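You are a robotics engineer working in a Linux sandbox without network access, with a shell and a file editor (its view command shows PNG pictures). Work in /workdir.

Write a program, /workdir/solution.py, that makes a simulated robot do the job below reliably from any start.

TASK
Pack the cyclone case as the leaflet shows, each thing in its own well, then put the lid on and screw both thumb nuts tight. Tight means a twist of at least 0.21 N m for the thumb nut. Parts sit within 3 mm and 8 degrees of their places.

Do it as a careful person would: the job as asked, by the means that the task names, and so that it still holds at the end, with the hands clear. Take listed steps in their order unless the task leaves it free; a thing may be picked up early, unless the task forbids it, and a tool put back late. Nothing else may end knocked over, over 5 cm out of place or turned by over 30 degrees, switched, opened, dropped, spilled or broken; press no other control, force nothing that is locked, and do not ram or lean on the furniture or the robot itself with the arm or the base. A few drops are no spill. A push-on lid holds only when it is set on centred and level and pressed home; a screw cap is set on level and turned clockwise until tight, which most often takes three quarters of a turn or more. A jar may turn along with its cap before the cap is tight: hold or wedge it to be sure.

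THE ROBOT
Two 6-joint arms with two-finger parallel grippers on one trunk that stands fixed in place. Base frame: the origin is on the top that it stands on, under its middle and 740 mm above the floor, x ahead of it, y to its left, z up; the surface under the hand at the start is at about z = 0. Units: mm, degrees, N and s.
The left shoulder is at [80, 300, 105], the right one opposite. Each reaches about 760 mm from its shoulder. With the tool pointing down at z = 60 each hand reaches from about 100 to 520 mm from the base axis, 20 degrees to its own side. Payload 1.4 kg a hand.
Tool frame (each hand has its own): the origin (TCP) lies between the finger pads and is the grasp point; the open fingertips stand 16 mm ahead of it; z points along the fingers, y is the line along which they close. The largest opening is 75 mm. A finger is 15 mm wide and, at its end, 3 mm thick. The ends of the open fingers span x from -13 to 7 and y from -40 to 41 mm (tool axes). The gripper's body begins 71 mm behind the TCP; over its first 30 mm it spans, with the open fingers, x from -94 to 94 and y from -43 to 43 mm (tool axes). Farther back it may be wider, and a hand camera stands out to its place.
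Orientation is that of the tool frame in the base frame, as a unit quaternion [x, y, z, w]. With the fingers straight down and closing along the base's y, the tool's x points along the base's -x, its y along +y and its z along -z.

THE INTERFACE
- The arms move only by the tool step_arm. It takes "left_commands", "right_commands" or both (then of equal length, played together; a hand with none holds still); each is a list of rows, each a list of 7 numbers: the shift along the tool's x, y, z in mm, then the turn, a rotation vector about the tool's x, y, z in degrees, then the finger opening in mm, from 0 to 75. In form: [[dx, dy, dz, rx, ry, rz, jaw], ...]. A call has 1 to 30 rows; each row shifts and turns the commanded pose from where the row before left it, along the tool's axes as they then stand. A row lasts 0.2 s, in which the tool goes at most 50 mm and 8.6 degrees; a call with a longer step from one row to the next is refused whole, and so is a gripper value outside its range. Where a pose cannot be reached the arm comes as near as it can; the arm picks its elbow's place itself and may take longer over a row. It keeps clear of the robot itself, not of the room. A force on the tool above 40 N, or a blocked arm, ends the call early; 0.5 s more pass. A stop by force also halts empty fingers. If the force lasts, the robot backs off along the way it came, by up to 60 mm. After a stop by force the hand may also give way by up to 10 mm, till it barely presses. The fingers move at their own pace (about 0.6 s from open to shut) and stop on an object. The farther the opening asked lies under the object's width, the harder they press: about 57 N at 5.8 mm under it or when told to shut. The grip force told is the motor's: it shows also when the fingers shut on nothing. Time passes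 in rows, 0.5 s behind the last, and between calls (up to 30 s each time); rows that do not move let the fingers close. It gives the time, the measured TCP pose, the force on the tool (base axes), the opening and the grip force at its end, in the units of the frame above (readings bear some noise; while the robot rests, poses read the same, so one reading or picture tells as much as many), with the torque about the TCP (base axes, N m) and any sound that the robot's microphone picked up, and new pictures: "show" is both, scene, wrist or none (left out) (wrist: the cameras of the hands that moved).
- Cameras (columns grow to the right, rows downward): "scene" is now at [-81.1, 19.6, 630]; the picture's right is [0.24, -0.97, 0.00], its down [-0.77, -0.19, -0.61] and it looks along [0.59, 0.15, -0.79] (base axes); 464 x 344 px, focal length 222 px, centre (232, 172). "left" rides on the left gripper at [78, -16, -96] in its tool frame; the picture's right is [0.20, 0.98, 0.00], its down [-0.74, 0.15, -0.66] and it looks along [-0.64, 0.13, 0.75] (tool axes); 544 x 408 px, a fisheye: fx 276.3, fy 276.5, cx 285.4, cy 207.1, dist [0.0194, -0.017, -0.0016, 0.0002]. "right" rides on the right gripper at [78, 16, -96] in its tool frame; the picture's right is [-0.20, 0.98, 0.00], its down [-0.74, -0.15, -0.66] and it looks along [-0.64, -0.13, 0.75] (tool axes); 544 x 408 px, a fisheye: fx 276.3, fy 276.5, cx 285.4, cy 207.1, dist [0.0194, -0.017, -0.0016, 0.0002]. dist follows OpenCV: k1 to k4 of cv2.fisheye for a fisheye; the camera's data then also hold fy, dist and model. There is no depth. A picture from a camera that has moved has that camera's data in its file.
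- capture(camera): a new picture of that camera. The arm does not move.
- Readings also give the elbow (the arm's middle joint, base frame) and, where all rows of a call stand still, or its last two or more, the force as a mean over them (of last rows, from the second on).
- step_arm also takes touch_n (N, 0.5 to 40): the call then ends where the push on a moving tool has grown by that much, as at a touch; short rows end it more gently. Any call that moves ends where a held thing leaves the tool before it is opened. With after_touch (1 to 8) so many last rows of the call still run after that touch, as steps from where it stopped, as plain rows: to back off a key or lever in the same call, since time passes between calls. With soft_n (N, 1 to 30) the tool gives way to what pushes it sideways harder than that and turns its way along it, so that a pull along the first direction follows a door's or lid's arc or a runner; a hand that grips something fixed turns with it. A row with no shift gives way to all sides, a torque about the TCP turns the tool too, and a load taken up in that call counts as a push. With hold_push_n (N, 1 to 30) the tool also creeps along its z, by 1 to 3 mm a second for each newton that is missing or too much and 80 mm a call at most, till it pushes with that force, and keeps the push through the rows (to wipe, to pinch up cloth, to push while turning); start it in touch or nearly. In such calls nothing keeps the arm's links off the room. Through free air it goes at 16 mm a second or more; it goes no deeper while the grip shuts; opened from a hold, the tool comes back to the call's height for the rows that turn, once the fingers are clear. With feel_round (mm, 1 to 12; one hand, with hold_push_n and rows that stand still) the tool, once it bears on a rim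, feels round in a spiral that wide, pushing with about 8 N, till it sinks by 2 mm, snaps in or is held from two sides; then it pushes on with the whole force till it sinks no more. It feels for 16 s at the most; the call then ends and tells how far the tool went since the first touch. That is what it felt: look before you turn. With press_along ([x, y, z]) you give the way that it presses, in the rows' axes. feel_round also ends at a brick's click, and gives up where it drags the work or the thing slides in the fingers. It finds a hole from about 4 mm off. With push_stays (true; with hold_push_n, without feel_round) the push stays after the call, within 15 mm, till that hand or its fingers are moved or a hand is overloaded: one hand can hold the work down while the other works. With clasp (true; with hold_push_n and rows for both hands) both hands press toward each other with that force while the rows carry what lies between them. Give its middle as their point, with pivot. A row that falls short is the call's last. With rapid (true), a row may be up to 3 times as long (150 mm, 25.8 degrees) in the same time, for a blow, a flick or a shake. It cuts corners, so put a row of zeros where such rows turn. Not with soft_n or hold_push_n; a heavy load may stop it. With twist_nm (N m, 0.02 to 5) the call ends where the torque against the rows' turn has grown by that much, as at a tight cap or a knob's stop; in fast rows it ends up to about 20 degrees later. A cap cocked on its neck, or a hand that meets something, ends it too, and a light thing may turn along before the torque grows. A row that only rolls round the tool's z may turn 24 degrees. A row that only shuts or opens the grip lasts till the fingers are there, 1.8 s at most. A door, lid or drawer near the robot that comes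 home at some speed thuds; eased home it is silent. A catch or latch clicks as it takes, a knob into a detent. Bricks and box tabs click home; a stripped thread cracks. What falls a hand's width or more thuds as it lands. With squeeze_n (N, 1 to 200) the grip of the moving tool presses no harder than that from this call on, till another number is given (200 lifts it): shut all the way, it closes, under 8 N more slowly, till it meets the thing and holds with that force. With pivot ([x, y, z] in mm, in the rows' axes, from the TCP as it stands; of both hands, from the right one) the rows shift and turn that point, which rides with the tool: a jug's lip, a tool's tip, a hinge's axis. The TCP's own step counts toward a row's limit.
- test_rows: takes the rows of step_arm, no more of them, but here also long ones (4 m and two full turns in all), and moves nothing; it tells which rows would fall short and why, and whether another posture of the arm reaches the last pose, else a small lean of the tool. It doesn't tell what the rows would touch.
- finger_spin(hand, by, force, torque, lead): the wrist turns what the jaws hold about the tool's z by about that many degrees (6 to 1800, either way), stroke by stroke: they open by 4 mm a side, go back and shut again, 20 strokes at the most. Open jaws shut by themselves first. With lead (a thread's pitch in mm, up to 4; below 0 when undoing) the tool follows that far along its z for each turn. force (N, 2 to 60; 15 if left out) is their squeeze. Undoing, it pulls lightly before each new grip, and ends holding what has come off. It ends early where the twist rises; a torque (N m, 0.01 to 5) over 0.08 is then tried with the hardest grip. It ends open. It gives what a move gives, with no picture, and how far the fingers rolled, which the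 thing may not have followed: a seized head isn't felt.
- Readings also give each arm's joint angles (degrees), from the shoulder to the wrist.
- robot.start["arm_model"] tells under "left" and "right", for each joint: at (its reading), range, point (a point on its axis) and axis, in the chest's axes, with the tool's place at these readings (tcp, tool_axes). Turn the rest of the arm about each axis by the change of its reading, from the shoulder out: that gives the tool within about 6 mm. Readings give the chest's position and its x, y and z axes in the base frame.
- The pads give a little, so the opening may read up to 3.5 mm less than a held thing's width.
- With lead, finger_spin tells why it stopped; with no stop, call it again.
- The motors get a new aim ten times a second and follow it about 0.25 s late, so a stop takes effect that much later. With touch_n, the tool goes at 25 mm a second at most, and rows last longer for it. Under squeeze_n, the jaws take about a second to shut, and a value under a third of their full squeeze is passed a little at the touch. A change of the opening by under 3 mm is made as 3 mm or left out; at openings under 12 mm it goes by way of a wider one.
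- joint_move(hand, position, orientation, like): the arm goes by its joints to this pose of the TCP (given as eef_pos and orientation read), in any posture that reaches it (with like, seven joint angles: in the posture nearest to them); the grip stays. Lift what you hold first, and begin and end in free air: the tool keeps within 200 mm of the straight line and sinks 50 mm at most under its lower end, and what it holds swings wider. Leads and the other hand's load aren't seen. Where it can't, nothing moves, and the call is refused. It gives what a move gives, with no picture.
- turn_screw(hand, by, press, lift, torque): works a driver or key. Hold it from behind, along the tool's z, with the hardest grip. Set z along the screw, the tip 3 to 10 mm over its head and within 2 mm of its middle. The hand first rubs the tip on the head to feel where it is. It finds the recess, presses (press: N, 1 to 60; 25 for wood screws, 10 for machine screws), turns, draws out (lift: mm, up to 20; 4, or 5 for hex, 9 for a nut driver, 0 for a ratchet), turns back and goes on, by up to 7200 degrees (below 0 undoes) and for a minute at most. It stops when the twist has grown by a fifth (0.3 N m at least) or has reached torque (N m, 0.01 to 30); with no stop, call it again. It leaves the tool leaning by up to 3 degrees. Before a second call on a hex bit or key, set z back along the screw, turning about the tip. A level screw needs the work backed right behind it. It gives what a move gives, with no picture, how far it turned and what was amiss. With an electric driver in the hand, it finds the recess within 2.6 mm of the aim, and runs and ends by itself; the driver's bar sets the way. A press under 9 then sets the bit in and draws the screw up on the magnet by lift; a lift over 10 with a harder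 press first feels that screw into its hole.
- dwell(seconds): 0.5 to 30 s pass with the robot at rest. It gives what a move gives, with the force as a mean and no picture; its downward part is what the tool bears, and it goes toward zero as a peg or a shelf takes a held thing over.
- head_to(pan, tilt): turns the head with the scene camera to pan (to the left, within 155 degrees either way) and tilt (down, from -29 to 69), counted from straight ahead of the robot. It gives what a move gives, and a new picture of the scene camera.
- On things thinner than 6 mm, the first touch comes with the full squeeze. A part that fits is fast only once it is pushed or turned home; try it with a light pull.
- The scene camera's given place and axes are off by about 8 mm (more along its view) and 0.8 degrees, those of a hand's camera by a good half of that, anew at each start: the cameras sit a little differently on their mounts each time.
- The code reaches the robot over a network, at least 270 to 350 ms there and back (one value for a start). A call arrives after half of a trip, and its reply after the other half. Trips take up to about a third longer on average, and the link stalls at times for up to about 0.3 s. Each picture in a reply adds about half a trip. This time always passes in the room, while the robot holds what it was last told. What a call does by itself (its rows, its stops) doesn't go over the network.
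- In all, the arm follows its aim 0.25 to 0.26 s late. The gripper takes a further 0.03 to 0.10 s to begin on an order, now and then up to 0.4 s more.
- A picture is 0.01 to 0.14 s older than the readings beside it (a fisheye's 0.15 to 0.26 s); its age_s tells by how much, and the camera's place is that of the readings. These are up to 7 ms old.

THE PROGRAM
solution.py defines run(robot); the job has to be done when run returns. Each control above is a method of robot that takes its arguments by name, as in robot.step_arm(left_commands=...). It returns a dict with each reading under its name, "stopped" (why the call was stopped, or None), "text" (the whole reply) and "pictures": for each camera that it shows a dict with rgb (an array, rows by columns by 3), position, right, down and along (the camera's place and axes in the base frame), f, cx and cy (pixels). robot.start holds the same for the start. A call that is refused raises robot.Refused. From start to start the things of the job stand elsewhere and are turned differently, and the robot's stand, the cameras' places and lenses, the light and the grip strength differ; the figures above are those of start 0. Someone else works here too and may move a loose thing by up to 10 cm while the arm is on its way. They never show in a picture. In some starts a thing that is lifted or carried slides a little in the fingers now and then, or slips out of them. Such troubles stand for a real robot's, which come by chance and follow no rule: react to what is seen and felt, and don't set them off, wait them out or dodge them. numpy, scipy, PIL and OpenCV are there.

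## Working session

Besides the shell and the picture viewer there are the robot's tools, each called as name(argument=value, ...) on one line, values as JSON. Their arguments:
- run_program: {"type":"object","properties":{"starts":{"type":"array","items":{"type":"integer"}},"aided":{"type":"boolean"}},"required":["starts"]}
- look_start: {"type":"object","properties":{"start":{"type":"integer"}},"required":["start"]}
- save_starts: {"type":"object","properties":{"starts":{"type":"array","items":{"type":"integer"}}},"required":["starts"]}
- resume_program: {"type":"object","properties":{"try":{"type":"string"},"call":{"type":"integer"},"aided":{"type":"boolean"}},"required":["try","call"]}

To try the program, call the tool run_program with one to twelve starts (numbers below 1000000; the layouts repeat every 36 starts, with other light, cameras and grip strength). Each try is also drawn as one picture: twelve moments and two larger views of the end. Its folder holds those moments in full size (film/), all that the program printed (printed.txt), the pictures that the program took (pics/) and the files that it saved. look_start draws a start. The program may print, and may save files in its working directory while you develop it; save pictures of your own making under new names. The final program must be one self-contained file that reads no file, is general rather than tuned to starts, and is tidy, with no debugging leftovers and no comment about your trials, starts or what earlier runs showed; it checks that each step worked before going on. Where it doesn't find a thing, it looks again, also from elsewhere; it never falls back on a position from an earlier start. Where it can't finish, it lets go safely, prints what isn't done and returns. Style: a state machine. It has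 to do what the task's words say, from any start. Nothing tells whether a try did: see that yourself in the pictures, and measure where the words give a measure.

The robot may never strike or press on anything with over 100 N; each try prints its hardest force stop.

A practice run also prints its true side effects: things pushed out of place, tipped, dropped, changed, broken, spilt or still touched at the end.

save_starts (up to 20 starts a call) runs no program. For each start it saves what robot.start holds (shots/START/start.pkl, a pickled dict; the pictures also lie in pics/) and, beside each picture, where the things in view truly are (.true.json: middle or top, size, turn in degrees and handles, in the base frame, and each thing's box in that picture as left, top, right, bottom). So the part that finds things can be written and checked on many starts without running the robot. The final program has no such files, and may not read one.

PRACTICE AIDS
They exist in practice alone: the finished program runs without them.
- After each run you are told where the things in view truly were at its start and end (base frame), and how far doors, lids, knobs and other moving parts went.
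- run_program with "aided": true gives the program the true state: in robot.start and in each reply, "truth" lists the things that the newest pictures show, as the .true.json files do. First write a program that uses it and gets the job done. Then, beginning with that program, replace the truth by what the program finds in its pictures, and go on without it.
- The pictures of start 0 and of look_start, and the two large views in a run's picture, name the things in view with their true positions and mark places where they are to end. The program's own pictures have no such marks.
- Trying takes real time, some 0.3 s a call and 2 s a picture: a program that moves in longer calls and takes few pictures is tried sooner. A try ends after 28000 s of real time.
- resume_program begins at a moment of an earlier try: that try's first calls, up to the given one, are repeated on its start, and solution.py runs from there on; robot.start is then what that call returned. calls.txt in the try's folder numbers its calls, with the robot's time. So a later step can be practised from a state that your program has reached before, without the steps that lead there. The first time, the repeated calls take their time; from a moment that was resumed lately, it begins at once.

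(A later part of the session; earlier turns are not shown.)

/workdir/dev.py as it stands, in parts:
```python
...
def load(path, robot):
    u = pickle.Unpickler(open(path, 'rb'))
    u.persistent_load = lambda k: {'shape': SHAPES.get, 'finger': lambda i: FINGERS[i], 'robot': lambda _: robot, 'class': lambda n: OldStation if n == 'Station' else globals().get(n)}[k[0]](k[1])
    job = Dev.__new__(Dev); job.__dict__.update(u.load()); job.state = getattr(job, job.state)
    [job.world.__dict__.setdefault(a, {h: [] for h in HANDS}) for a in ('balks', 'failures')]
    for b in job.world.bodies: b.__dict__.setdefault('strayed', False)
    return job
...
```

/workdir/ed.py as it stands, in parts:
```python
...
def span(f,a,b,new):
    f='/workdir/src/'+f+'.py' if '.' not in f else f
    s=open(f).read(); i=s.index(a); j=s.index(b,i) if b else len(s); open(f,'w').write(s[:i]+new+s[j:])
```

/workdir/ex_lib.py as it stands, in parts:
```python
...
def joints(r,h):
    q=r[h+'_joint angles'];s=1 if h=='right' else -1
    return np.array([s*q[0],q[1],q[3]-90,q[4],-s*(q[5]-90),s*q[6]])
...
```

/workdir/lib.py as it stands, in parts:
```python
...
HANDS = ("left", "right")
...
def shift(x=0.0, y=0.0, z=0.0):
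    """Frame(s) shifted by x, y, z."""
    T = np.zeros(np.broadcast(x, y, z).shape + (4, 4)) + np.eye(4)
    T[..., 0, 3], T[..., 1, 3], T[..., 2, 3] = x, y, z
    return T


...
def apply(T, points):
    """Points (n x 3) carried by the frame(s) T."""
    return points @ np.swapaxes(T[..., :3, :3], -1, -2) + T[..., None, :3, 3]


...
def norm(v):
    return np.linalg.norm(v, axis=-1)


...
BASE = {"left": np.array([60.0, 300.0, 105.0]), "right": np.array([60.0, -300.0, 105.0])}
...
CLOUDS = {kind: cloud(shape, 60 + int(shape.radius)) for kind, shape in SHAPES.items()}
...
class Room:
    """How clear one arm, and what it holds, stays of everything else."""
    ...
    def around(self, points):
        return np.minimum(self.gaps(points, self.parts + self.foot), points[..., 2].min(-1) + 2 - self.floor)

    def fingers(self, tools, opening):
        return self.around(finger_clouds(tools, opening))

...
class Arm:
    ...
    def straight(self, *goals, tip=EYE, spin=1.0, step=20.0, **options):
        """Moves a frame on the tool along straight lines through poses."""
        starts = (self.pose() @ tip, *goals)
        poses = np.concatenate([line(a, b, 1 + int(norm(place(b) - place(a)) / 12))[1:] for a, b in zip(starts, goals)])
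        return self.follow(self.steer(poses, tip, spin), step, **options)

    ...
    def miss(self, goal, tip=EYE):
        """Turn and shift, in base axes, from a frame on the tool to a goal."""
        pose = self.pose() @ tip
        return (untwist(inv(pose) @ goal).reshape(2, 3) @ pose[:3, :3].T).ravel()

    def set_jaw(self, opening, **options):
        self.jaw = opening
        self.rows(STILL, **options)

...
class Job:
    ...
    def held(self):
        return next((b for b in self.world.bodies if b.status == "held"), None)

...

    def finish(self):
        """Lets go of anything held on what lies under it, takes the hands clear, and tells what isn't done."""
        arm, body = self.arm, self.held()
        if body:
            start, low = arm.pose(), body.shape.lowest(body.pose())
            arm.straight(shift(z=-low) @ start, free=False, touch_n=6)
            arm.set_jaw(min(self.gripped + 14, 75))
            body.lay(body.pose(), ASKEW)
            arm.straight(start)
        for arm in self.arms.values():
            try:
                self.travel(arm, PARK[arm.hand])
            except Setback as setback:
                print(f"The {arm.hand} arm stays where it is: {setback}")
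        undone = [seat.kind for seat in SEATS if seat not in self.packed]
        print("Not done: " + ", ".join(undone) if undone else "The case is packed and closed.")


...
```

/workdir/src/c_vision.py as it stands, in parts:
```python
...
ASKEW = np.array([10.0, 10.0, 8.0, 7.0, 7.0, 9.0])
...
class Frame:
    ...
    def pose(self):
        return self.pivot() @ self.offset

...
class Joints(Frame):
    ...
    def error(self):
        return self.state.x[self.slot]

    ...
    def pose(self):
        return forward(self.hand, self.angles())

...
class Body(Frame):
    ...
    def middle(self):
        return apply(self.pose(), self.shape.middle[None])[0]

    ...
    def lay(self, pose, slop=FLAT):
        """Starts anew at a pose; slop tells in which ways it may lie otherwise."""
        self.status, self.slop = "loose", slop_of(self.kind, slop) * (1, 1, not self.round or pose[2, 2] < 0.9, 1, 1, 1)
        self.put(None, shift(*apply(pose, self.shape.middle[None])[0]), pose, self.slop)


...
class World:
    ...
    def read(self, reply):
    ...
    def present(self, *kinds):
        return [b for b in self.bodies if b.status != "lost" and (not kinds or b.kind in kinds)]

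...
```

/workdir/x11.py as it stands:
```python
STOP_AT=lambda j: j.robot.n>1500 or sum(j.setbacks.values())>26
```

```bash
cd /workdir; cat src/c_vision.py | sed -n 380,730p
```

```text
    def pose(self):
        return self.tool.pose() @ shift(y=self.side * self.width / 2)


# ---------------------------------------------------------------- the scene

# What rides with a camera shows the same errors in each picture, so it counts for less.
TRUST = {"held": 0.5, "finger": 0.5, "leaflet": 0.2}
UNSEEN_HEIGHT = 85.0
# These look the same either way up; when one has fallen over, its top points away from where it stood.
ENDS_ALIKE = ("candle", "bandage", "tin", "matchbox")


class World:
    """What is known of the things, arms and cameras; it learns from readings and pictures."""

    def __init__(self, start):
        self.state, self.bodies = Filter(), []
        self.joints = {hand: Joints(self.state, hand) for hand in HANDS}
        self.tool = {hand: Frame(self.state, self.joints[hand], EYE, SAG) for hand in HANDS}
        self.camera = {hand: Frame(self.state, self.tool[hand], MOUNT[hand], MOUNT_ERROR) for hand in HANDS}
        self.camera["scene"] = Frame(self.state, None, EYE, HEAD_ERROR)
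        self.fingers = {hand: [Finger(self.tool[hand], side) for side in (-1, 1)] for hand in HANDS}
        self.unsighted, self.floor = set(HANDS), UNSEEN_HEIGHT
        self.balks, self.failures = ({hand: [] for hand in HANDS} for _ in range(2))
        self.lens = {name: Lens(picture) for name, picture in start["pictures"].items()}
        self.read(start)

    def read(self, reply):
        for hand in HANDS:
            pose, slope = slopes(hand, joints_of(reply, hand))
            miss = untwist(inv(pose) @ tool_of(reply, hand)) / READING
            slope = slope / READING[:, None]
            angles = joints_of(reply, hand) + np.linalg.solve(slope.T @ slope + np.eye(6) / 0.05 ** 2, slope.T @ miss)
            self.state.fade(self.tool[hand].slot, np.exp(-norm(angles - self.joints[hand].read) / 40), SAG)
            self.joints[hand].read = angles
            for finger in self.fingers[hand]:
                finger.width = reply[hand + "_width"]

    def present(self, *kinds):
        return [b for b in self.bodies if b.status != "lost" and (not kinds or b.kind in kinds)]

    @property
    def case(self):
        return next(b for b in self.bodies if b.kind == "case")

    def shape_of(self, kind):
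        return next((b.shape for b in self.bodies if b.kind == kind), SHAPES[kind])

    def pack(self, body, pose):
        """Makes a body a part of the case, at a pose in it."""
        body.put(self.case, self.case.pose() @ pose, self.case.pose() @ pose, FIXED)
        body.status = "packed"
        self.shape_case()

    def unpack(self, body):
        body.status = "lost"
        self.shape_case()

    def shape_case(self):
        packed = [b for b in self.bodies if b.status == "packed"]
        covered = WELL_KINDS * any(b.kind == "lid" for b in packed)
        self.case.shape = Shape(*SHAPES["case"].solids,
                                *(solid.moved(b.anchor) for b in packed if b.kind not in covered for solid in b.shape.solids))

    def add(self, kind, pose, slop=FLAT):
        """Lays a thing of this kind at a pose: the nearest lost one, or a new one."""
        lost = [b for b in self.bodies if b.kind == kind and b.status == "lost"]
        body = min(lost, key=lambda b: norm(place(b.pose()) - place(pose))) if lost else Body(self.state, kind)
        if not lost:
            self.bodies.append(body)
        elif kind in ENDS_ALIKE and pose[2, 2] < 0.3:
            fall = apply(pose, body.shape.middle[None])[0] - body.middle() + 200 * body.pose()[:3, 2]
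            pose = pose @ about(body.shape.middle, turn(0, 180 * (fall[:2] @ pose[:2, 2] < 0)))
        body.lay(pose, slop)
        body.facing, body.sightings = 0.0, 1
        return body

    def grasp(self, hand, body):
        """The fingers have shut on a body, which centres and squares it between them."""
        pivot, pose = self.tool[hand].pose() @ shift(z=PAD), body.pose()
        closing = abs(pivot[:3, 1] @ pose[:3, :3])
        axis = np.argmax((0, np.hypot(*closing[:2]), closing[2]) if body.round else closing)
        others, rolls = [k for k in (2, 0, 1) if k != axis], body.round and axis == 1
        across = unit(np.cross(pivot[:3, 1], pose[:3, others[0]]))
        pivot[:3, :3] = np.c_[across, pivot[:3, 1], np.cross(across, pivot[:3, 1])]
        centre = apply(inv(pose), place(pivot)[None]) * (not rolls, 1, 1)
        centre[0, axis] = body.shape.middle[axis]
        body.hand_over(self.tool[hand], pivot)
        body.status, body.slop = "held", slop_of(body.kind, SLID)
        self.state.blur(body.slot, np.array([3, 0.7, 0 if rolls else 5, 0.5, 5, 0.3]))
        poses = body.anchor @ twist(np.vstack([np.zeros(6), 0.01 * np.eye(6)])) @ body.offset
        misses = np.c_[apply(poses, centre)[:, 0, 1], np.degrees(poses[:, 1, others]) * (1, not rolls)]
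        rows = np.zeros((3, len(self.state.x)))
        rows[:, body.slot] = (misses[1:] - misses[0]).T / 0.01
        self.state.measure(rows, -misses[0], np.diag([0.4, 0.5, 0.5]))

    def touch(self, body, base, height):
        """A body's foot rests at a height on another body."""
        foot = place(body.pose())
        row = np.r_[np.cross(foot, Z), Z] @ (body.screws() - base.screws())
        self.state.measure(row[None], np.array([height - (foot - place(base.pose()))[2]]), np.array([[1.0]]))

    def arm_parts(self, hand, q=None):
        upper, fore, wrist, tool = links(hand, self.joints[hand].angles() if q is None else q)
        return [(UPPER_ARM, upper), (FOREARM, fore), (WRIST_BLOCK, wrist), (GRIPPER, tool), (STALK[hand], tool)]

    def scenery(self, name, first=None):
        """The bodies to compare with a camera's picture, and all parts that it may show, those first."""
        bodies = [b for b in self.present() if b.status != "packed"] + self.fingers.get(name, [])
        first = bodies if first is None else first
        parts = [(b.shape, b.pose()) for b in first + [b for b in bodies if b not in first]]
        parts += [(POLE_FOOT if name == "scene" else POLE, EYE)]
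        for hand in HANDS:
            parts += [(FOOT, shift(*BASE[hand][:2]))] + self.arm_parts(hand)[:4 if hand == name else 5]
            parts += [(f.shape, f.pose()) for f in self.fingers[hand] if hand != name]
        return first, parts

    def render(self, name):
        bodies, parts = self.scenery(name)
        return bodies, parts, cast(parts, self.camera[name].pose(), self.lens[name].grid)

    def observe(self, name, picture, kinds=(), fallen=()):
        """Learns from a picture; looks in it for new things of some kinds, and for fallen ones."""
        camera = self.camera[name]
        view = View(self.lens[name], picture, camera)
        if name == "scene":
            camera.anchor = shift(*picture["position"])
            camera.anchor[:3, :3] = np.array([picture["right"], picture["down"], picture["along"]]).T
        if name in self.unsighted:
            self.sight_fingers(name, view)
        pull = self.align(name, view, "loose")
        for body in self.review(name, view, [b for b in self.present() if b.parent is camera.parent and b.status == "held"]):
            pull[body.slot] = 0
        self.refine(name, view, None, pull)
        loose = [b for b in self.present() if b.status == "loose" and b.kind != "leaflet"]
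        changed = self.review(name, view, loose)
        changed += self.detect(name, view, sorted({*kinds, *(b.kind for b in loose if b.status == "lost")}), fallen)
        if changed:
            self.refine(name, view, changed, 0)
        return view

    def sight_fingers(self, name, view):
        """Learns how a hand's camera sits, if both fingers stand out clearly."""
        before = self.state.x.copy(), self.state.cov.copy()
        self.unsighted.remove(name)
        self.refine(name, view, self.fingers[name], self.align(name, view, "finger"))
        fingers, parts = self.scenery(name, self.fingers[name])
        if any(view.tug(view.camera, finger.pose(), marks, 2)[2] <= 0.65 * max(len(marks[0]), 20)
               for finger, marks in zip(fingers, view.marks(parts, 2, 2))):
            self.state.x, self.state.cov = before
            self.unsighted.add(name)

    def align(self, name, view, status):
        """Shifts the camera till the paints of some bodies fall on their colours; gives the change."""
        lens, camera, pull = view.lens, self.camera[name], np.zeros(len(self.state.x))
        for _ in range(3):
            bodies, _, layers = self.render(name)
            depth, paint = front(layers)
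            still = [k for k, b in enumerate(bodies) if b.status == status and b.kind != "leaflet"]
            owner = layers[0].argmin(0)
            shown = np.isin(owner, still) & lens.inside(lens.cells)
            if shown.sum() < 30:
                break
            pose = camera.pose()
            shares = np.bincount(owner[shown], minlength=len(bodies))
            screws = sum(bodies[k].screws() * shares[k] / shown.sum() for k in still if shares[k]) - camera.screws()
            screws = np.linalg.solve(adjoint(pose), screws)
            root = np.linalg.cholesky(screws @ self.state.cov @ screws.T + 1e-6 * np.eye(6)) * 1.3
            points = lens.grid[shown] * depth[shown, None]
            flow = (lens.pixels(apply(twist(root.T * 0.01), points)) - lens.cells[shown]) / 0.01
            spread = np.sqrt(np.mean(np.sum(flow ** 2, (0, 2))))
            if spread < 1.5:
                break
            flat = paint.reshape(lens.rows, lens.columns)
            band = cv2.morphologyEx(flat, cv2.MORPH_GRADIENT, np.ones((3, 3)), iterations=int(2 + spread / 2)).ravel()
            chosen = RANDOM.permutation(np.flatnonzero(band[shown]))[:700]
            cells, paints, flow = lens.cells[shown][chosen], paint[shown][chosen], flow[:, chosen]
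            clear = (owner == len(layers[0]) - 1) | np.isin(owner, still)

            def score(z):
                pixels = cells + np.tensordot(z, flow, 1)
                pixel, cell = lens.index(pixels)
                return np.sum(view.gain(paints, TABLE, pixel) * clear[cell] * lens.inside(pixels), 1) / 8 - np.sum(z * z, 1)

            z = climb(score, 6, 9, int(np.clip(12 * spread, 80, 300)))[0]
            change = self.state.cov @ screws.T @ np.linalg.solve(root.T, z) * 1.3 ** 2
            self.state.x += change
            pull += change
            if np.abs(np.tensordot(z, flow, 1)).max() < 12:
                break
        return pull

    def review(self, name, view, chosen):
        """Follows things that have shifted or face the other way, and drops those that are gone; lists the first."""
        if not chosen:
            return []
        bodies, parts, layers = self.render(name)
        changed = []
        for k, body in enumerate(bodies):
            if body not in chosen:
                continue
            body.fit, whole = None, np.isfinite(layers[0][k]).sum() * STRIDE ** 2
            if whole < 200:
                continue
            behind, others = front(layers, k), parts[:k] + parts[k + 1:]
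            old = best = view.rate(body.shape, body.pose(), others, behind)
            if old.area < max(200, 0.25 * whole):
                continue
            pivot = body.pivot() if body.status == "held" else shift(*body.middle())
            seated = body.status == "loose" and body.parent is not None
            for scale, enough in ((0, 1.0 if body.status == "held" else 0.7), (1, 0.7), (2.5, 0.5)):
                if best.fair and (seated or best.support >= enough * best.marks):
                    break
                pose = view.search(body.shape, pivot, old.pose, scale * body.slop, behind)[0] if scale else old.pose
                new = view.rate(body.shape, view.settle(body.shape, pivot, pose, body.slop, others), others, behind)
                swing = between(new.pose[:3, 2], old.pose[:3, 2]) / body.slop[:2].max()
                if new.fair and new.merit > max(best.merit, old.merit + 3 + 0.15 * old.marks + swing ** 2 / 4):
                    best = new
            if KINDS[body.kind].period == 360 and body.status == "loose" and body.facing < 60 and best.pose[2, 2] > 0.9:
                pose = view.search(body.shape, pivot, best.pose @ turn(2, 180), body.slop / 2, behind)[0]
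                new = view.rate(body.shape, view.settle(body.shape, pivot, pose, body.slop, others), others, behind)
                body.facing += best.merit - new.merit
                best, body.facing = new if body.facing < 0 else best, abs(body.facing)
            if body.strayed and body.parent is None and (body.fallen or best.support < 0.7 * best.marks):
                for new, slop in self.fits(view, body.kind, True, behind, others):
                    middle = apply(new.pose, body.shape.middle[None])[0]
                    if new.good and new.rank > best.rank + 3 and norm(middle - place(pivot)) < body.shape.radius:
                        best, pivot, body.slop = new, shift(*middle), slop
            body.fit, body.sightings = best, body.sightings + best.good
            if best is not old:
                body.put(body.parent, pivot, best.pose, body.slop)
                changed.append(body)
            elif (old.gain < -0.3 * old.area - 700 and old.support < 0.35 * old.marks
                  and body.status != "held" and view.shows(body.middle())):
                body.status = "lost"
        return changed

    def guesses(self, view, kind, fallen, behind, count=2400):
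        """Poses that bring a spot of a kind's telltale paints on a like pixel which nothing known explains."""
        lens, camera, shape = view.lens, view.camera, self.shape_of(kind)
        points, normals, paints, _ = shape.skin(400)
        rays, pixel = lens.grid @ camera[:3, :3].T, lens.index(lens.cells)[0]
        sight = SIGHT + 5 * shape.radius
        usable = lens.inside(lens.cells) & (camera[2, 3] - shape.high[2] < -rays[:, 2] * sight)
        lies = rests(kind)[:None if fallen else 1]
        grounds = [0.0] + [z for seat in WELLS if seat.kind == kind and fallen for z in (0.0, FOAM, seat.z)]
        found = [np.zeros((0, 4, 4))]
        for paint in (PAINT[name] for name in KINDS[kind].telltales):
            odd = np.flatnonzero(usable & (view.gain(paint, behind[1], pixel) > 2) & (view.like[paint, pixel] > -1))
            if len(odd) > 5 and paint in paints:
                n = min(count, 30 * len(odd)) * (1 + 3 * fallen)
                cell, sample = RANDOM.choice(odd, n), RANDOM.choice(np.flatnonzero(paints == paint), n)
                ground = RANDOM.choice(grounds, n)
                poses = shift(z=ground) @ turn(2, RANDOM.uniform(0, 360, n)) @ lies[RANDOM.integers(len(lies), size=n)]
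                spot = apply(poses, points[sample, None])[:, 0]
                far = (camera[2, 3] - spot[:, 2]) / np.maximum(-rays[cell, 2], 1e-3)
                poses[:, :3, 3] += place(camera) + rays[cell] * far[:, None] - spot
                facing = np.einsum("nij,nj,ni->n", poses[:, :3, :3], normals[sample], rays[cell]) < 0
                on_case = np.any([b.shape.distance(apply(inv(b.pose()), place(poses) * (1, 1, 0.1))) < 10
                                  for b in self.present("case")] + [np.zeros(n, bool)], 0)
                found.append(poses[facing & (far > 0) & (far < np.minimum(behind[0][cell] + 10, sight)) & (on_case == (ground > 0))])
        return np.vstack(found)

    def candidates(self, view, kind, fallen, behind):
        """The distinct poses at which a kind's paints explain most, each with its slop."""
        shape, period = self.shape_of(kind), KINDS[kind].period
        poses = self.guesses(view, kind, fallen, behind)
        if not len(poses):
            return
        gain = np.array([1, 1.5]) @ np.hstack([view.match(shape, part, behind) for part in np.array_split(poses, 1 + len(poses) // 300)])
        middles = apply(poses, shape.middle[None])[:, 0]
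        for _ in range(KINDS[kind].count + 3 + 3 * fallen):
            k = gain.argmax()
            if gain[k] < 300:
                return
            pivot, slop = shift(*middles[k]), slop_of(kind, ASKEW if shape.lowest(poses[k]) > 1 else FLAT)
            sigma = np.r_[slop[:2], 15.0 * (period > 0 or poses[k, 2, 2] < 0.9), np.full(2, shape.radius / 5), slop[5]]
            pose, merit = view.search(shape, pivot, poses[k], sigma, behind)
            middle = apply(pose, shape.middle[None])[0]
            if merit > 0:
                yield pose, slop
            if merit > 0 and period == 360:
                yield view.search(shape, shift(*middle), pose @ turn(2, 180), sigma / 2, behind)[0], slop
            alike = (between(poses[:, :3, 2], pose[:3, 2]) < 50) & (norm(middles - middle) < 0.7 * shape.radius)
            gain[alike & ((merit > 0) | (norm(middles - middles[k]) < 0.3 * shape.radius))] = gain[k] = 0

    def fits(self, view, kind, fallen, behind, parts):
        """How well each candidate of a kind fits, with its slop."""
        shape = self.shape_of(kind)
        for pose, slop in self.candidates(view, kind, fallen, behind):
            pose = view.settle(shape, shift(*apply(pose, shape.middle[None])[0]), pose, slop, parts)
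            yield view.rate(shape, pose, parts, behind), slop

    def detect(self, name, view, kinds, fallen):
        """Adds the things that explain the most of what is still unexplained, best first; lists them."""
        if not kinds:
            return []
        _, parts, layers = self.render(name)
        behind, added = front(layers), []
        open_view = np.full(len(behind[0]), np.inf), behind[1]
        fits = [(fit, slop, kind) for kind in kinds for fit, slop in self.fits(view, kind, kind in fallen, behind, parts)]
        for fit, slop, kind in sorted(fits, key=lambda f: -f[0].rank):
            shape = self.shape_of(kind)
            fit = view.rate(shape, fit.pose, parts, behind) if added and fit.good else fit
            middle = apply(fit.pose, shape.middle[None])
            if (fit.good and fit.area > max(300, 0.45 * view.match(shape, fit.pose, open_view)[1])
                    and view.shows(middle[0]) and min(other.distance(apply(inv(pose), middle))[0] for other, pose in parts) > -4
                    and len(self.present(kind)) < KINDS[kind].count + 2 * (shape.radius < 100)):
                added.append(self.add(kind, fit.pose, slop))
                added[-1].fit, added[-1].strayed = fit, kind in fallen
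                _, parts, layers = self.render(name)
                behind = front(layers)
        return added

    def find_leaflet(self, name, view):
        """Looks for the leaflet, which stands behind the case."""
        _, parts, layers = self.render(name)
        shape, pose = SHAPES["leaflet"], self.case.pose() @ LEAFLET_PLACE
        slop = np.array([0.05, 0.05, 2.0, 20.0, 20.0, 0.1])
        for _ in range(2):
            pose = view.settle(shape, pose, view.search(shape, pose, pose, slop, front(layers))[0], slop, parts)
            slop = slop / 2
        self.add("leaflet", pose)

    def refine(self, name, view, bodies, pull):
        """Fits the edges of some bodies, or all, by an iterated Kalman update from a state pulled off its prior."""
        state, prior = self.state, self.state.x - pull
        for reach in (6, 3, 2):
            bodies, parts = self.scenery(name, bodies)
            if not bodies:
                return
            shown = [(b, m) for b, m in zip(bodies, view.marks(parts, len(bodies), reach))
                     if len(m[0]) and not (b.status == "finger" and name in self.unsighted)]
            for _ in range(2):
                info, push = np.zeros(state.cov.shape), np.zeros(len(prior))
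                camera, moves = view.camera, view.mount.screws()
                for body, marks in shown:
                    stiffness, force, _ = view.tug(camera, body.pose(), marks, reach)
                    trust = TRUST.get(body.status, TRUST.get(body.kind, 1.0))
                    screws = (body.screws() - moves) * trust
                    info += screws.T @ stiffness @ screws
                    push += screws.T @ force * trust
                system = np.eye(len(prior)) + state.cov @ info
                state.x = prior + np.linalg.solve(system, state.cov @ (push + info @ (state.x - prior)))
        cov = np.linalg.solve(system, state.cov)
        state.cov = (cov + cov.T) / 2
```

```bash
cd /workdir; cat tplan.py; echo ------; cat tfall.py; echo ------; cat dev.py; echo -----; cat spy.py; echo ----; cat rp.py; cat ed.py
```

```text
from dv import *
import sys,collections
ns=sys.argv[1:] or sorted((n for n in os.listdir('shots') if os.path.exists(f'shots/{n}/start.pkl')),key=int)
for n in ns:
    s=pickle.load(open(f'shots/{n}/start.pkl','rb'));w=World(s);t0=time.time();w.floor=0
    th={(t['name'],tuple(t['centre'])):t for c in('scene','left','right') for t in json.load(open(f'shots/{n}/pics/000_{c}.true.json'))['things']}
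    lay_truth(w,th.values());C=w.case.pose();rng=np.random.default_rng(int(n))
    w.add('lid',C@shift(-380,-110)@turn(2,rng.uniform(0,360)))
    for x in(250,330): w.add('nut',C@shift(x,175))
    out=[]
    for step in STEPS:
        todo=list(step);tries=0
        while todo and tries<12:
            tries+=1;B=[b for b in w.present(*[t.kind for t in todo]) if b.status=='loose']
            if not B: break
            p=plan_step(w,B,todo,collections.Counter())
            if not p: out.append('FAIL:'+','.join(b.kind+str(b.middle()[:2].round()) for b in B));break
            p.body.lay(seat_pose(w,p.seat) if p.seat else p.goal)
            if not p.seat or p.cost>20: out.append('%s%s%d/%d%s'%(p.body.kind[:3],p.pick.hand[0].upper(),between((p.pick.pose@p.pick.hold)[:3,2],-Z).round(),p.cost,'' if p.seat else '*'))
            if p.seat: p.body.status='packed';todo.remove(p.seat)
        if tries==12: out.append('LOOP')
    print(n,'%.0fs'%(time.time()-t0),' '.join(out),flush=True)
------
from dv import *
import sys,collections
def scene(n,rng):
    s=pickle.load(open(f'shots/{n}/start.pkl','rb'));w=World(s);w.floor=0
    th={(t['name'],tuple(t['centre'])):t for c in('scene','left','right') for t in json.load(open(f'shots/{n}/pics/000_{c}.true.json'))['things']}
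    lay_truth(w,th.values());C=w.case.pose()
    if not w.present('lid'): w.add('lid',C@shift(-380,-110)@turn(2,rng.uniform(0,360)))
    for x in(250,330): w.add('nut',C@shift(x,175))
    return w
ns=[n for n in os.listdir('shots') if os.path.exists(f'shots/{n}/start.pkl')];ns.sort()
for seed in range(int(sys.argv[1]),int(sys.argv[2])):
    rng=np.random.default_rng(seed);n=rng.choice(ns);w=scene(n,rng);t0=time.time()
    kinds=sys.argv[3].split(',') if len(sys.argv)>3 else [s.kind for s in WELLS if s.kind!='torch']
    B=w.present(rng.choice(kinds))
    if not B: continue
    b=B[rng.integers(len(B))];seat=next(s for s in SEATS if s.kind==b.kind)
    for s in SEATS[:SEATS.index(seat)]:
        o=[x for x in w.present(s.kind) if x.status=='loose']
        if o: o[0].lay(seat_pose(w,s));o[0].status='packed'
    room=Room(w,'left',[b]);R=rests(b.kind)
    def gap(p): return room.gaps(apply(p,CLOUDS[b.kind])[None],room.parts+room.foot)[0]
    for _ in range(100):
        r=R[rng.integers(1,len(R))];p=shift(*b.middle()[:2])@turn(2,rng.uniform(0,360))@shift(rng.uniform(10,50))@r
        if gap(p)>0: break
    if b.round:
        d=unit(np.cross(p[:3,2],Z))*rng.choice([-1,1])
        for _ in range(int(rng.uniform(0,150))):
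            if gap(shift(*d)@p)<0: break
            p=shift(*d)@p
    b.lay(p);out=['%s at %s gap %.0f up %s:'%(b.kind,b.middle().round(),gap(p),p[2,:3].round(1))]
    for tries in range(8):
        p=plan_step(w,[b],[seat],collections.Counter())
        if not p: out.append('FAIL');break
        p.body.lay(seat_pose(w,p.seat) if p.seat else p.goal)
        out.append('%s%s%d/%d%s'%(p.body.kind[:3],p.pick.hand[0].upper(),between((p.pick.pose@p.pick.hold)[:3,2],-Z).round(),p.cost,'' if p.seat else '_' if p.body.fallen else '*'))
        if p.seat: break
    else: out.append('LOOP')
    print(seed,n,'%.0fs'%(time.time()-t0),' '.join(out),flush=True)
------
import sys, types, os, io, json
STOP_AT = RESUME = None; DROP = {}
def _pid(o):
    if isinstance(o, Shape):
        for k, v in SHAPES.items():
            if v is o: return ('shape', k)
        for k, v in enumerate(FINGERS):
            if v is o: return ('finger', k)
    if isinstance(o, Spy): return ('robot', 0)
    if isinstance(o, type) and globals().get(o.__name__) is o and o.__module__ == __name__: return ('class', o.__name__)
def dump(job, path):
    with open(path, 'wb') as f:
        p = pickle.Pickler(f, 2); p.persistent_id = _pid
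        def red(o): return (getattr, (o.__self__, o.__func__.__name__))
        p.dispatch_table = {types.MethodType: red}
        d = dict(job.__dict__); d['state'] = job.state.__name__; p.dump(d)
class OldStation(Station):
    def __new__(c, *a): return Station(*a) if len(a) == 8 else Station(*a[:4], a[4] - 20, *a[4:])
def load(path, robot):
    u = pickle.Unpickler(open(path, 'rb'))
    u.persistent_load = lambda k: {'shape': SHAPES.get, 'finger': lambda i: FINGERS[i], 'robot': lambda _: robot, 'class': lambda n: OldStation if n == 'Station' else globals().get(n)}[k[0]](k[1])
    job = Dev.__new__(Dev); job.__dict__.update(u.load()); job.state = getattr(job, job.state)
    [job.world.__dict__.setdefault(a, {h: [] for h in HANDS}) for a in ('balks', 'failures')]
    for b in job.world.bodies: b.__dict__.setdefault('strayed', False)
    return job
def F(v, n=1): return '[' + ' '.join('%.*f' % (n, x) for x in np.ravel(v)) + ']'
class Dev(Job):
    def say(s, *a): log('[%d %.0f]' % (s.robot.n, s.robot.last['t'] if hasattr(s.robot, 'last') else 0), *a)
    def true(s, b):
        c = [t for t in s.robot.truth or [] if NAME.get(t['name']) == b.kind]
        return min(c, key=lambda t: norm(np.array(t['centre']) - b.middle())) if c else None
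    def cmp(s, b):
        c = s.true(s.world.case)
        if c: s.C = tpose(c)
        t = s.true(b); f = b.fit; o = '%s %s ' % (b.kind, b.status) + ('fit %.1f %.0f/%d ' % (f.gain / f.area, f.support, f.marks) if f else 'unseen ')
        if not t or not hasattr(s, 'C'): return o
        e = apply(inv(s.world.case.pose()), b.middle()[None])[0]; tt = apply(inv(s.C), np.array([t['centre']]))[0]
        return o + 'err %s tilt %.0f/%s' % (F(e - tt), between(b.pose()[:3, 2], Z), t['tilt'])
    def look(s, kinds=()):
        t = time.process_time(); before = set(s.world.present()); v = super().look(kinds); now = set(s.world.present())
        s.say('   look', s.cmp(s.plan.body) if s.plan and s.state.__name__ not in ('survey', 'inspect') else '', *['+' + b.kind + F(b.middle(), 0) for b in now - before], *['-' + b.kind for b in before - now])
        return v
    def lower(s, height, *a, **k):
        r = super().lower(height, *a, **k)
        if s.plan.seat: s.say('   lower %.0f foot' % height, F(s.foot()), 'tilt %.1f' % between(s.plan.body.pose()[:3, 2], Z), 'F', F(s.arm.reading('contact_force'), 0))
        return r
    def plunge(s, high, low, *a, **k):
        arm = s.arm; drive = arm.drive; tip = k.get('tip', EYE); trace = []
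        def spy(aims, **o):
            r = drive(aims, **o); trace.append(arm.miss(high, tip)); return r
        arm.drive = spy
        try: super().plunge(high, low, *a, **k)
        finally: del arm.drive
        s.say('   plunge', s.state.__name__, s.plan.body.kind, *[F(t[2:]) for t in trace[:-1]], '->', F(arm.miss(low, tip)[2:]), 'F', F(arm.reading('contact_force'), 0))
    def shut(s, *a):
        super().shut(*a); s.robot.torques = []
    def tighten(s):
        r = super().tighten(); t = s.true(s.plan.body); s.say('   torques', s.robot.torques, t and t['yaw']); return r
    def grip(s):
        s.say('   at', F(s.arm.miss(s.plan.body.pose() @ s.station.hold)[3:]) if not s.plan.body.round else '')
        return super().grip()
    def lift(s):
        b = s.plan.body; how = DROP.pop(b.kind, None)
        if not how: return super().lift()
        arm = s.arm; T = arm.pose(); up = shift(z=25 if b.kind != 'nut' else 30) @ T
        for a in (how, -how):
            tilted = about(place(up), twist(np.r_[b.pose()[:3, abs(a) - 1] * np.sign(a) * 52, 0, 0, 0])) @ up
            q, spare = reachable(s.world, arm.hand, tilted[None])
            if spare[0] > 1 and Room(s.world, arm.hand).rest(q, 55)[0] > 0: break
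        else: DROP[b.kind] = how; return super().lift()
        s.move(up, tilted); s.say('DROP', b.kind); arm.set_jaw(70); arm.straight(shift(z=50) @ arm.pose()); arm.set_jaw(0); raise Setback('dropped on purpose')
    def step(s):
        name = s.state.__name__
        if name not in ('survey', 'grip', 'sink', 'lift', 'screw'): dump(s, 'ck_%04d_%s.pkl' % (s.robot.n, name))
        t = time.process_time(); n = sum(s.setbacks.values())
        try: s.state = s.state()
        except (Setback, s.robot.Refused) as e:
            s.say('SETBACK', name, repr(e)[:200]); s.setbacks[s.plan and s.plan.body] += 1; s.state = s.recover
        p = s.plan; more = ''
        if name == 'choose' and p and s.state == s.approach:
            more = '%s %s cost %.0f lean %.0f open %.0f at %s -> %s' % (p.body.kind, p.pick.hand, p.cost, between((p.pick.pose @ p.pick.hold)[:3, 2], -Z), p.pick.opening, F(p.body.middle(), 0), p.seat[1:3] if p.seat else 'table' + F(place(p.goal), 0))
        if name == 'survey' and s.state == s.choose: more = ' | '.join(s.cmp(b) for b in s.world.present() if s.true(b) and 0)
        if name == 'screw': more = '%s %s %s' % (F(p.stroke, 0), s.robot.twisted, s.true(p.body) and [s.true(p.body)[k] for k in ('foot_top_z', 'yaw')])
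        if name == 'grip': more = s.arm.reading('width')
        s.say(name, '>', s.state and s.state.__name__, more, 'cpu %.0f' % (time.process_time() - t))
        if STOP_AT and STOP_AT(s): s.state = None
def run(robot):
    rb = Spy(robot)
    try:
        ck = RESUME and robot.start['t'] > 1 and __import__('glob').glob('/workdir/runs/%s*/ck_%04d_%s.pkl' % RESUME)[0]
        if ck:
            job = load(ck, rb); rb.n = int(os.path.basename(ck)[3:7]); open('base.txt', 'w').write(str(rb.n))
        else: job = Dev(rb)
        job.run()
        print('packed', len(job.packed), 'tight', dict(job.turned).values(), 'setbacks', sum(job.setbacks.values()), 'calls', rb.n)
    except Exception: log(traceback.format_exc()); print(traceback.format_exc()[-600:])
-----


# ---- dev only
import pickle, time, traceback
np.set_printoptions(precision=2, suppress=True, linewidth=170)
NAME = {'cyclone case': 'case', 'large battery': 'battery', 'tablet tube': 'tube', 'antiseptic flask': 'flask', 'pocket radio': 'radio', 'pocket torch': 'torch', 'flat sardine tin': 'tin', 'storm candle': 'candle', 'storm matchbox': 'matchbox', 'bandage roll': 'bandage', 'orange lid': 'lid', 'thumb nut': 'nut'}
def tpose(t): return shift(t['centre'][0], t['centre'][1], t['foot_top_z'][0]) @ turn(2, t['yaw'])
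class Spy:
    def __init__(s, robot):
        s.rb = robot; s.start = robot.start; s.Refused = robot.Refused; s.f = open('calls.pkl', 'wb'); s.n = 0; s.keep('start', {}, robot.start); s.truth = robot.start.get('truth'); s.last = robot.start; s.torques = []; s.twisted = None
    def keep(s, name, k, r):
        r = dict(r); r['pictures'] = {c: {a: b for a, b in p.items() if a != 'rgb'} for c, p in r.get('pictures', {}).items()}
        pickle.dump((name, k, r), s.f); s.f.flush()
    def __getattr__(s, name):
        def call(**k):
            r = getattr(s.rb, name)(**k); s.n += 1; s.keep(name, k, r); s.truth = r.get('truth'); s.last = r
            h = 'left' if 'left_commands' in k else 'right'
            if 'twist_nm' in k: s.twisted = r[h + '_moment'], r[h + '_contact_force'], bool(r['stopped'])
            if len(k.get(h + '_commands', ())) == 3: s.torques.append(r[h + '_moment'][2])
            if r.get('sound') or 'sound' in r['text']: log('      SOUND', r.get('sound'), [l for l in r['text'].split('\n') if 'sound' in l])
            return r
        return call
LOG = None
def log(*a):
    global LOG
    LOG = LOG or open('log.txt', 'w'); print(*a, file=LOG, flush=True)
----
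"""python rp.py RUN first last [show,...]: feeds the recorded replies first+1..last to the checkpointed world (current code)."""
import os,sys
os.environ['OPENBLAS_NUM_THREADS']='1'
exec(open('/workdir/lib.py').read()+open('/workdir/spy.py').read()+open('/workdir/dev.py').read())
import glob,dv
def log(*a): print(*a)
def recorded(run):
    C=dv.calls(run);files=sorted(glob.glob(run+'/pics/*.png'),key=lambda f:int(os.path.basename(f).split('_')[0]));q={c:[f for f in files if f.endswith(c+'.png')] for c in('left','right','scene')}
    for n,k,r in C:
        for c,p in r['pictures'].items(): p['file']=q[c].pop(0)
    return C
def with_rgb(r):
    for p in r['pictures'].values(): p['rgb']=cv2.imread(p['file'])[...,::-1]
    return r
class Out(Exception): pass
class Tape(Spy):
    class Refused(Exception): pass
    def __init__(s,run,n,last):
        s.C=recorded(run);s.base=int(open(run+'/base.txt').read()) if os.path.exists(run+'/base.txt') else 0
        s.n=n;s.end=last;s.torques=[];s.twisted=None;s.start=s.last=with_rgb(s.C[n-s.base][2]);s.truth=s.last.get('truth')
    def __getattr__(s,name):
        def call(**k):
            while True:
                s.n+=1
                if s.n>s.end or s.n-s.base>=len(s.C): raise Out
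                n,kk,r=s.C[s.n-s.base]
                if 'show' in k and 'show' not in kk: s.job.world.read(r);continue
                if 'show' in kk and 'show' not in k: s.n-=1;r=s.last
                break
            s.last=with_rgb(r);s.truth=r.get('truth');return r
        return call
def replay(run,first,last,show=(),scale=2,hook=None):
    ck=sorted(glob.glob(run+'/ck_%04d_*'%first),key=os.path.getmtime)[0] if first else None
    rb=Tape(run,first,last);job=load(ck,rb) if ck else Dev(rb);rb.job=job;ims=[];globals()['dump']=lambda *a:None
    plain=World.observe
    def observe(w,name,pic,*a,**k):
        v=plain(w,name,pic,*a,**k)
        if rb.n in show: ims.append(dv.overlay(w,name,v,scale,pic['rgb']))
        if hook: hook(job,rb.n,name,v)
        return v
    World.observe=observe
    try: job.run()
    except Out: pass
    World.observe=plain
    if ims: dv.save('o',dv.mosaic(ims,2 if scale>1 else 4))
    return job
if __name__=='__main__' and len(sys.argv)>3 and sys.argv[0]=='rp.py':
    replay(glob.glob('runs/'+sys.argv[1]+'*')[0],int(sys.argv[2]),int(sys.argv[3]),eval(sys.argv[4]+',') if len(sys.argv)>4 else (),int(sys.argv[5]) if len(sys.argv)>5 else 2)
def sub(f,a,b,n=1):
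    f='/workdir/src/'+f+'.py' if '.' not in f else f
    s=open(f).read(); assert s.count(a)>=1,(f,a); open(f,'w').write(s.replace(a,b) if n==0 else s.replace(a,b,n))
def span(f,a,b,new):
    f='/workdir/src/'+f+'.py' if '.' not in f else f
    s=open(f).read(); i=s.index(a); j=s.index(b,i) if b else len(s); open(f,'w').write(s[:i]+new+s[j:])
```

```bash
cd /workdir; python - <<'E'
from ed import *
span('e_job','    def finish(self):','        for arm in self.arms.values():\n            try:','''    def let_go(self, body):
        """Lowers a held thing onto what lies under it, and opens the hand only there."""
        arm, room = self.arm, Room(self.world, self.arm.hand)
        start, drops = arm.pose(), shift(z=-np.arange(0, 600, 3))
        gaps = np.minimum(room.around(apply(drops @ body.pose(), CLOUDS[body.kind])), room.fingers(drops @ start, self.gripped))
        rest = drops[np.argmax(gaps < 2)] @ start
        arm.straight(rest, free=False)
        if arm.miss(rest)[5] < -15:
            print(f"The {body.kind} can't be put down and stays in the hand.")
            return
        arm.set_jaw(min(self.gripped + 14, 75))
        body.lay(body.pose(), ASKEW)
        arm.straight(start)

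    def finish(self):
        """Puts down what is held, takes the hands clear, and tells what isn't done."""
        if self.held():
            self.let_go(self.held())
''')
E
echo 'STOP_AT=lambda j: j.robot.n>1800 or sum(j.setbacks.values())>50' > x11.py
./build.sh spy.py dev.py x11.py; (python tplan.py > v/tplan.txt 2>&1 &) ; cat > t.py <<'E'
import sys;sys.argv=['x'];exec(open('rp.py').read())
job=load('runs/032_start42/ck_0122_choose.pkl',None);w=job.world
for b in w.present():
    if b.kind=='battery' or norm(b.middle()[:2]-[117,-270])<200: print(b.kind,b.status,b.middle().round(),b.pose()[:3,2].round(2))
print(BASE,[w.joints[h].error() for h in HANDS])
E
python t.py; ls runs/032_start42/ runs/032_start42/film | head -50
```

```text
battery packed [463.  85.  42.] [-0.  0.  1.]
battery packed [432.  54.  42.] [-0.  0.  1.]
battery loose [ 117. -270.   16.] [-0.48 -0.88  0.  ]
battery packed [494. 116.  42.] [-0.  0.  1.]
nut loose [ 234. -202.   11.] [-0.  0.  1.]
{'left': array([ 60., 300., 105.]), 'right': array([  60., -300.,  105.])} [array([ 0.35,  0.06,  0.71,  1.25, -1.11,  0.47]), array([-0.28,  0.71, -1.3 ,  4.1 , -2.17,  2.88])]
runs/032_start42/:
calls.pkl
calls.txt
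ck_0000_calibrate.pkl
ck_0000_find_case.pkl
ck_0036_approach.pkl
ck_0036_choose.pkl
ck_0045_carry.pkl
ck_0048_fit.pkl
ck_0054_release.pkl
ck_0057_approach.pkl
ck_0057_choose.pkl
ck_0067_carry.pkl
ck_0069_fit.pkl
ck_0076_release.pkl
ck_0079_approach.pkl
ck_0079_choose.pkl
ck_0084_choose.pkl
ck_0086_approach.pkl
ck_0086_choose.pkl
ck_0097_carry.pkl
ck_0099_fit.pkl
ck_0104_release.pkl
ck_0107_approach.pkl
ck_0107_choose.pkl
ck_0117_recover.pkl
ck_0120_choose.pkl
ck_0122_choose.pkl
ck_0124_choose.pkl
ck_0126_choose.pkl
ck_0129_choose.pkl
ck_0131_choose.pkl
ck_0131_finish.pkl
film
film.png
log.txt
pics
printed.txt
solution.py

runs/032_start42/film:
00_0s.png
01_24s.png
02_51s.png
03_65s.png
04_88s.png
05_116s.png
06_140s.png
07_176s.png
08_213s.png
```

```bash
cd /workdir; grep -n "" runs/032_start42/log.txt | tail -32 | cut -c1-200; ls runs/032_start42/pics | tail -8; ls runs/032_start42/film
```

```text
86:[101 244]    look battery held fit 2.4 75/91 err [0.5 0.1 -0.6] tilt 1/1
87:[103 249]    plunge fit battery [2.0 0.5 -0.0 0.9] -> [-0.4 0.8 0.4 -0.1] F [2 -2 0]
88:[103 249] fit > sink  cpu 0
89:[104 250]    lower 13 foot [0.6 -0.3 12.7] tilt 0.2 F [7 -4 2]
90:[104 250] sink > release  cpu 0
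91:[107 254]    look battery loose fit 3.4 66/73 err [0.1 0.1 -1.4] tilt 0/0
92:[107 254] release > choose  cpu 0
93:[107 254] choose > approach battery left cost 20 lean 30 open 55 at [147 -244 29] -> (-112, 71) cpu 0
94:[109 259]    look battery loose fit 2.5 74/83 err [0.8 0.6 -1.8] tilt 0/0
95:[111 262]    look battery loose fit 2.7 82/95 err [0.8 0.5 -1.8] tilt 0/0
96:[115 271]    plunge approach battery [-0.0 -0.4 -0.9 2.9] [0.0 -0.1 -0.0 -6.0] [-0.0 -0.4 1.3 -2.7] -> [0.3 0.8 1.2 -2.3] F [-1 2 2]
97:[115 271] approach > grip  cpu 0
98:[115 271]    at 
99:[116 273] grip > lift 32.3 cpu 0
100:[117 275] SETBACK lift Setback('stopped in row 5 (left hand): the held thing left the tool; the commanded pose is now the measured one')
101:[117 275] lift > recover  cpu 0
102:[120 279]    look battery loose fit 1.9 38/43 err [1.0 0.5 -0.9] tilt 90/90 +battery[117 -270 16]
103:[120 279] recover > choose  cpu 0
104:[120 279] choose > survey  cpu 0
105:[122 282]    look 
106:[122 282] survey > survey  cpu 0
107:[122 282] survey > choose  cpu 0
108:[124 288]    look 
109:[124 288] choose > choose  cpu 1
110:[126 296]    look  +nut[54 -221 11]
111:[126 296] choose > choose  cpu 1
112:[129 306]    look 
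113:[129 306] choose > choose  cpu 1
114:[131 314]    look 
115:[131 314] choose > choose  cpu 1
116:[131 314] choose > finish  cpu 0
117:[133 322] finish > None  cpu 0
152_left.json
152_left.png
154_left.json
154_left.png
158_left.json
158_left.png
160_left.json
160_left.png
00_0s.png
01_24s.png
02_51s.png
03_65s.png
04_88s.png
05_116s.png
06_140s.png
07_176s.png
08_213s.png
09_240s.png
10_282s.png
11_322s.png
```

View /workdir/runs/032_start42/film.png

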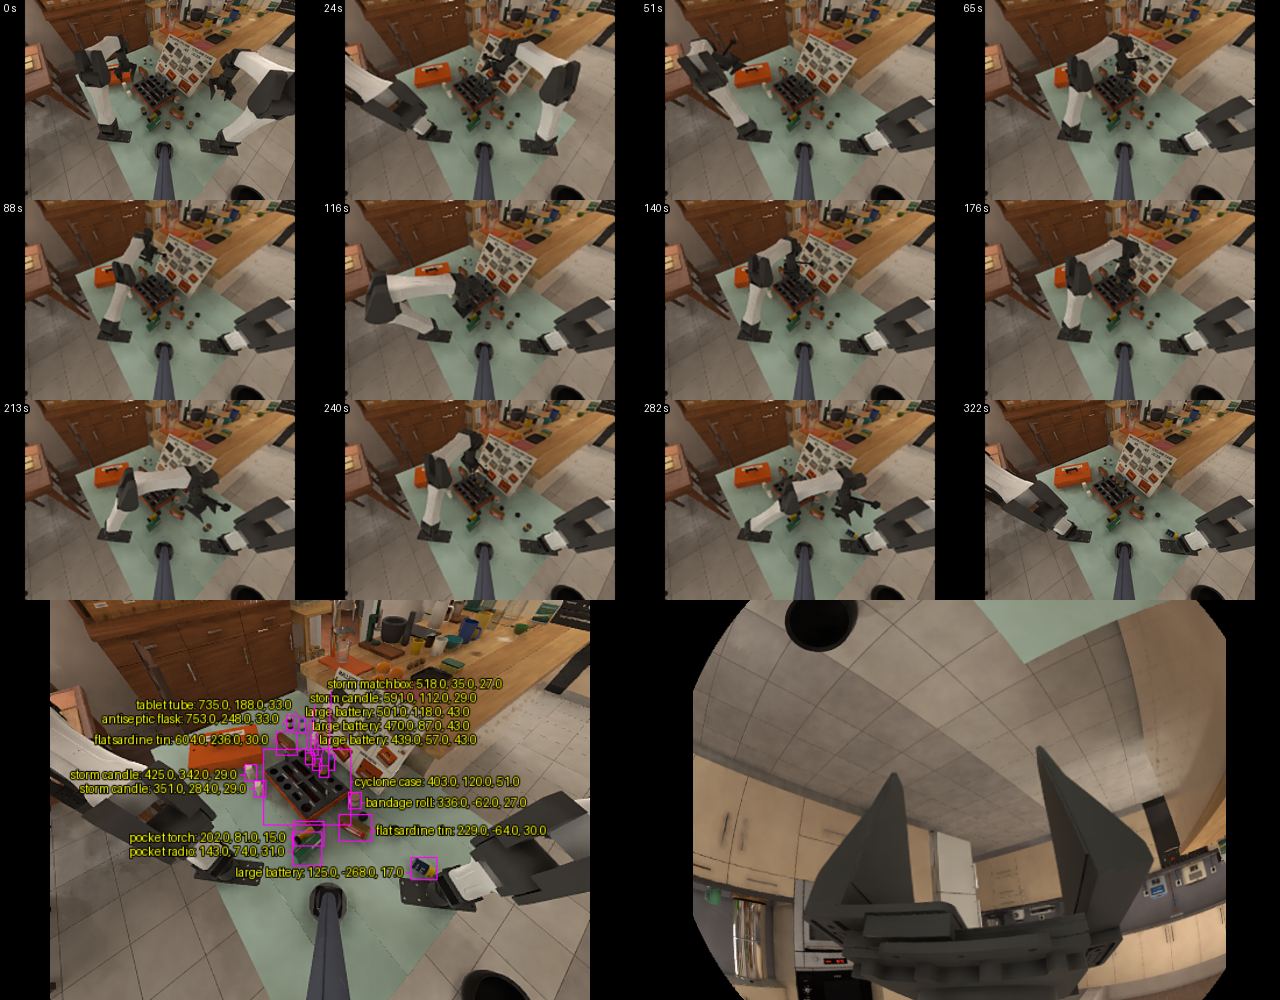

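```bash
cd /workdir; timeout 570 python tfall.py 0 80 > v/tfall.txt 2>&1; cat v/tplan.txt | cut -c1-170; echo; grep -c "" v/tfall.txt; grep -E "FAIL|LOOP|Error" v/tfall.txt | cut -c1-200
```

```text
0 35s canL45/24 lidL40/30*
2 31s flaL45/22 lidL20/22*
3 33s FAIL:tube[410. 241.] radR0/17*
4 29s 
5 37s batR0/17*
6 34s tubL62/24* flaL64/27* lidL40/23*

80
0 58 0s tin at [680. 222.  12.] gap 30 up [ 0. -1.  0.]: FAIL
3 5 0s battery at [ 135. -275.   16.] gap 2 up [-1.  0.  0.]: FAIL
14 130 0s candle at [736. 143.  15.] gap 23 up [-1.  0.  0.]: FAIL
15 8 0s candle at [752. 305.  15.] gap 30 up [-1.  0.  0.]: FAIL
23 10 0s candle at [521.  73.  15.] gap 0 up [-1.  0.  0.]: FAIL
37 130 0s candle at [833. 182.  15.] gap 30 up [-1.  0.  0.]: FAIL
70 30 0s tube at [290. 197.  12.] gap 3 up [-1.  0.  0.]: FAIL
```

```bash
cd /workdir; cat v/tplan.txt | cut -c1-170; ps aux --sort=-%cpu | head -4 | cut -c1-150; head -30 v/tfall.txt | cut -c1-160
```

```text
0 35s canL45/24 lidL40/30*
2 31s flaL45/22 lidL20/22*
3 33s FAIL:tube[410. 241.] radR0/17*
4 29s 
5 37s batR0/17*
6 34s tubL62/24* flaL64/27* lidL40/23*
7 33s tinL54/39* lidL50/29*
8 33s canL57/23* lidL40/22*
USER       PID %CPU %MEM    VSZ   RSS TTY      STAT START   TIME COMMAND
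root      4646  0.4  0.0      0     0 ?        I    03:54   2:32 [kdamond.0]
0 58 0s tin at [680. 222.  12.] gap 30 up [ 0. -1.  0.]: FAIL
1 25 5s tin at [618. 191.  51.] gap 9 up [-1.  0.  0.]: tinL45/64_ tinL40/26* tinL0/5
2 5 5s battery at [ 88. -71.  16.] gap 6 up [-1.  0.  0.]: batR0/104_ batR0/78_ batR21/51
3 5 0s battery at [ 135. -275.   16.] gap 2 up [-1.  0.  0.]: FAIL
4 33 3s matchbox at [381. -70.  18.] gap 11 up [-1.  0.  0.]: matR15/49_ matL40/21* matL0/5
5 31 2s candle at [450. -43.  15.] gap 0 up [-1.  0.  0.]: canR15/60_ canL30/28* canL0/4
6 24 2s tin at [236.  -8.  12.] gap 30 up [0. 1. 0.]: tinR30/58_ tinL55/15
7 8 3s tin at [268. -17.  51.] gap 23 up [-1.  0.  0.]: tinL40/32* tinL0/5
8 33 4s flask at [531. 296.  14.] gap 1 up [-1.  0.  0.]: tinL35/19* flaL0/85_ flaR0/47_ flaR30/23* flaR0/5
9 22 0s bandage at [212.  31.  18.] gap 30 up [-1.  0.  0.]: banR50/18
10 35 3s matchbox at [528.  47.  18.] gap 15 up [-1.  0.  0.]: matR30/60_ matL40/21* matL0/5
11 13 2s battery at [268.  -5.  16.] gap 14 up [-1.  0.  0.]: batL20/64_ batR28/31* batL20/8
12 3 2s battery at [ 436. -252.   16.] gap 0 up [-1.  0.  0.]: batR30/85_ batR20/47_ batR50/18
13 7 1s bandage at [356. -67.  18.] gap 1 up [-1.  0.  0.]: banR30/40
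14 130 0s candle at [736. 143.  15.] gap 23 up [-1.  0.  0.]: FAIL
15 8 0s candle at [752. 305.  15.] gap 30 up [-1.  0.  0.]: FAIL
16 27 2s tin at [245. -11.  12.] gap 29 up [ 0. -1.  0.]: tinL30/55_ tinR50/16
17 34 1s candle at [433. 313.  15.] gap 1 up [-1.  0.  0.]: canL0/14* canL50/19
18 7 3s tube at [690. 244.  12.] gap 0 up [-1.  0.  0.]: tubL50/96_ tubR0/61_ tubL50/33
19 29 3s tube at [473. 289.  12.] gap 1 up [-1.  0.  0.]: tubL0/51_ tubR36/23* tubL0/4
20 7 2s battery at [ 200. -224.   16.] gap 30 up [-1.  0.  0.]: batR0/67_ batR50/39* batL20/8
21 19 2s candle at [631. 169.  15.] gap 25 up [-1.  0.  0.]: canL50/49_ canL50/19
22 35 1s tube at [301. 207.  12.] gap 0 up [-1.  0.  0.]: tubL50/23
23 10 0s candle at [521.  73.  15.] gap 0 up [-1.  0.  0.]: FAIL
24 21 3s flask at [349. 383.  14.] gap 0 up [-1.  0.  0.]: flaL0/51_ flaR26/22* flaL0/5
25 26 2s battery at [310. -89.  16.] gap 1 up [-1.  0.  0.]: batR40/26* batL20/8
26 58 5s radio at [130.  30.  14.] gap 30 up [0. 1. 0.]: radL45/65_ radR28/26* radL10/6
27 0 1s candle at [276. 295.  15.] gap 30 up [-1.  0.  0.]: canL50/19
28 31 2s candle at [377. 263.  15.] gap 0 up [-1.  0.  0.]: canL20/46_ canL40/20
29 8 2s battery at [367. -65.  16.] gap 0 up [-1.  0.  0.]: batR30/116_ batR0/88_ batR21/53
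```

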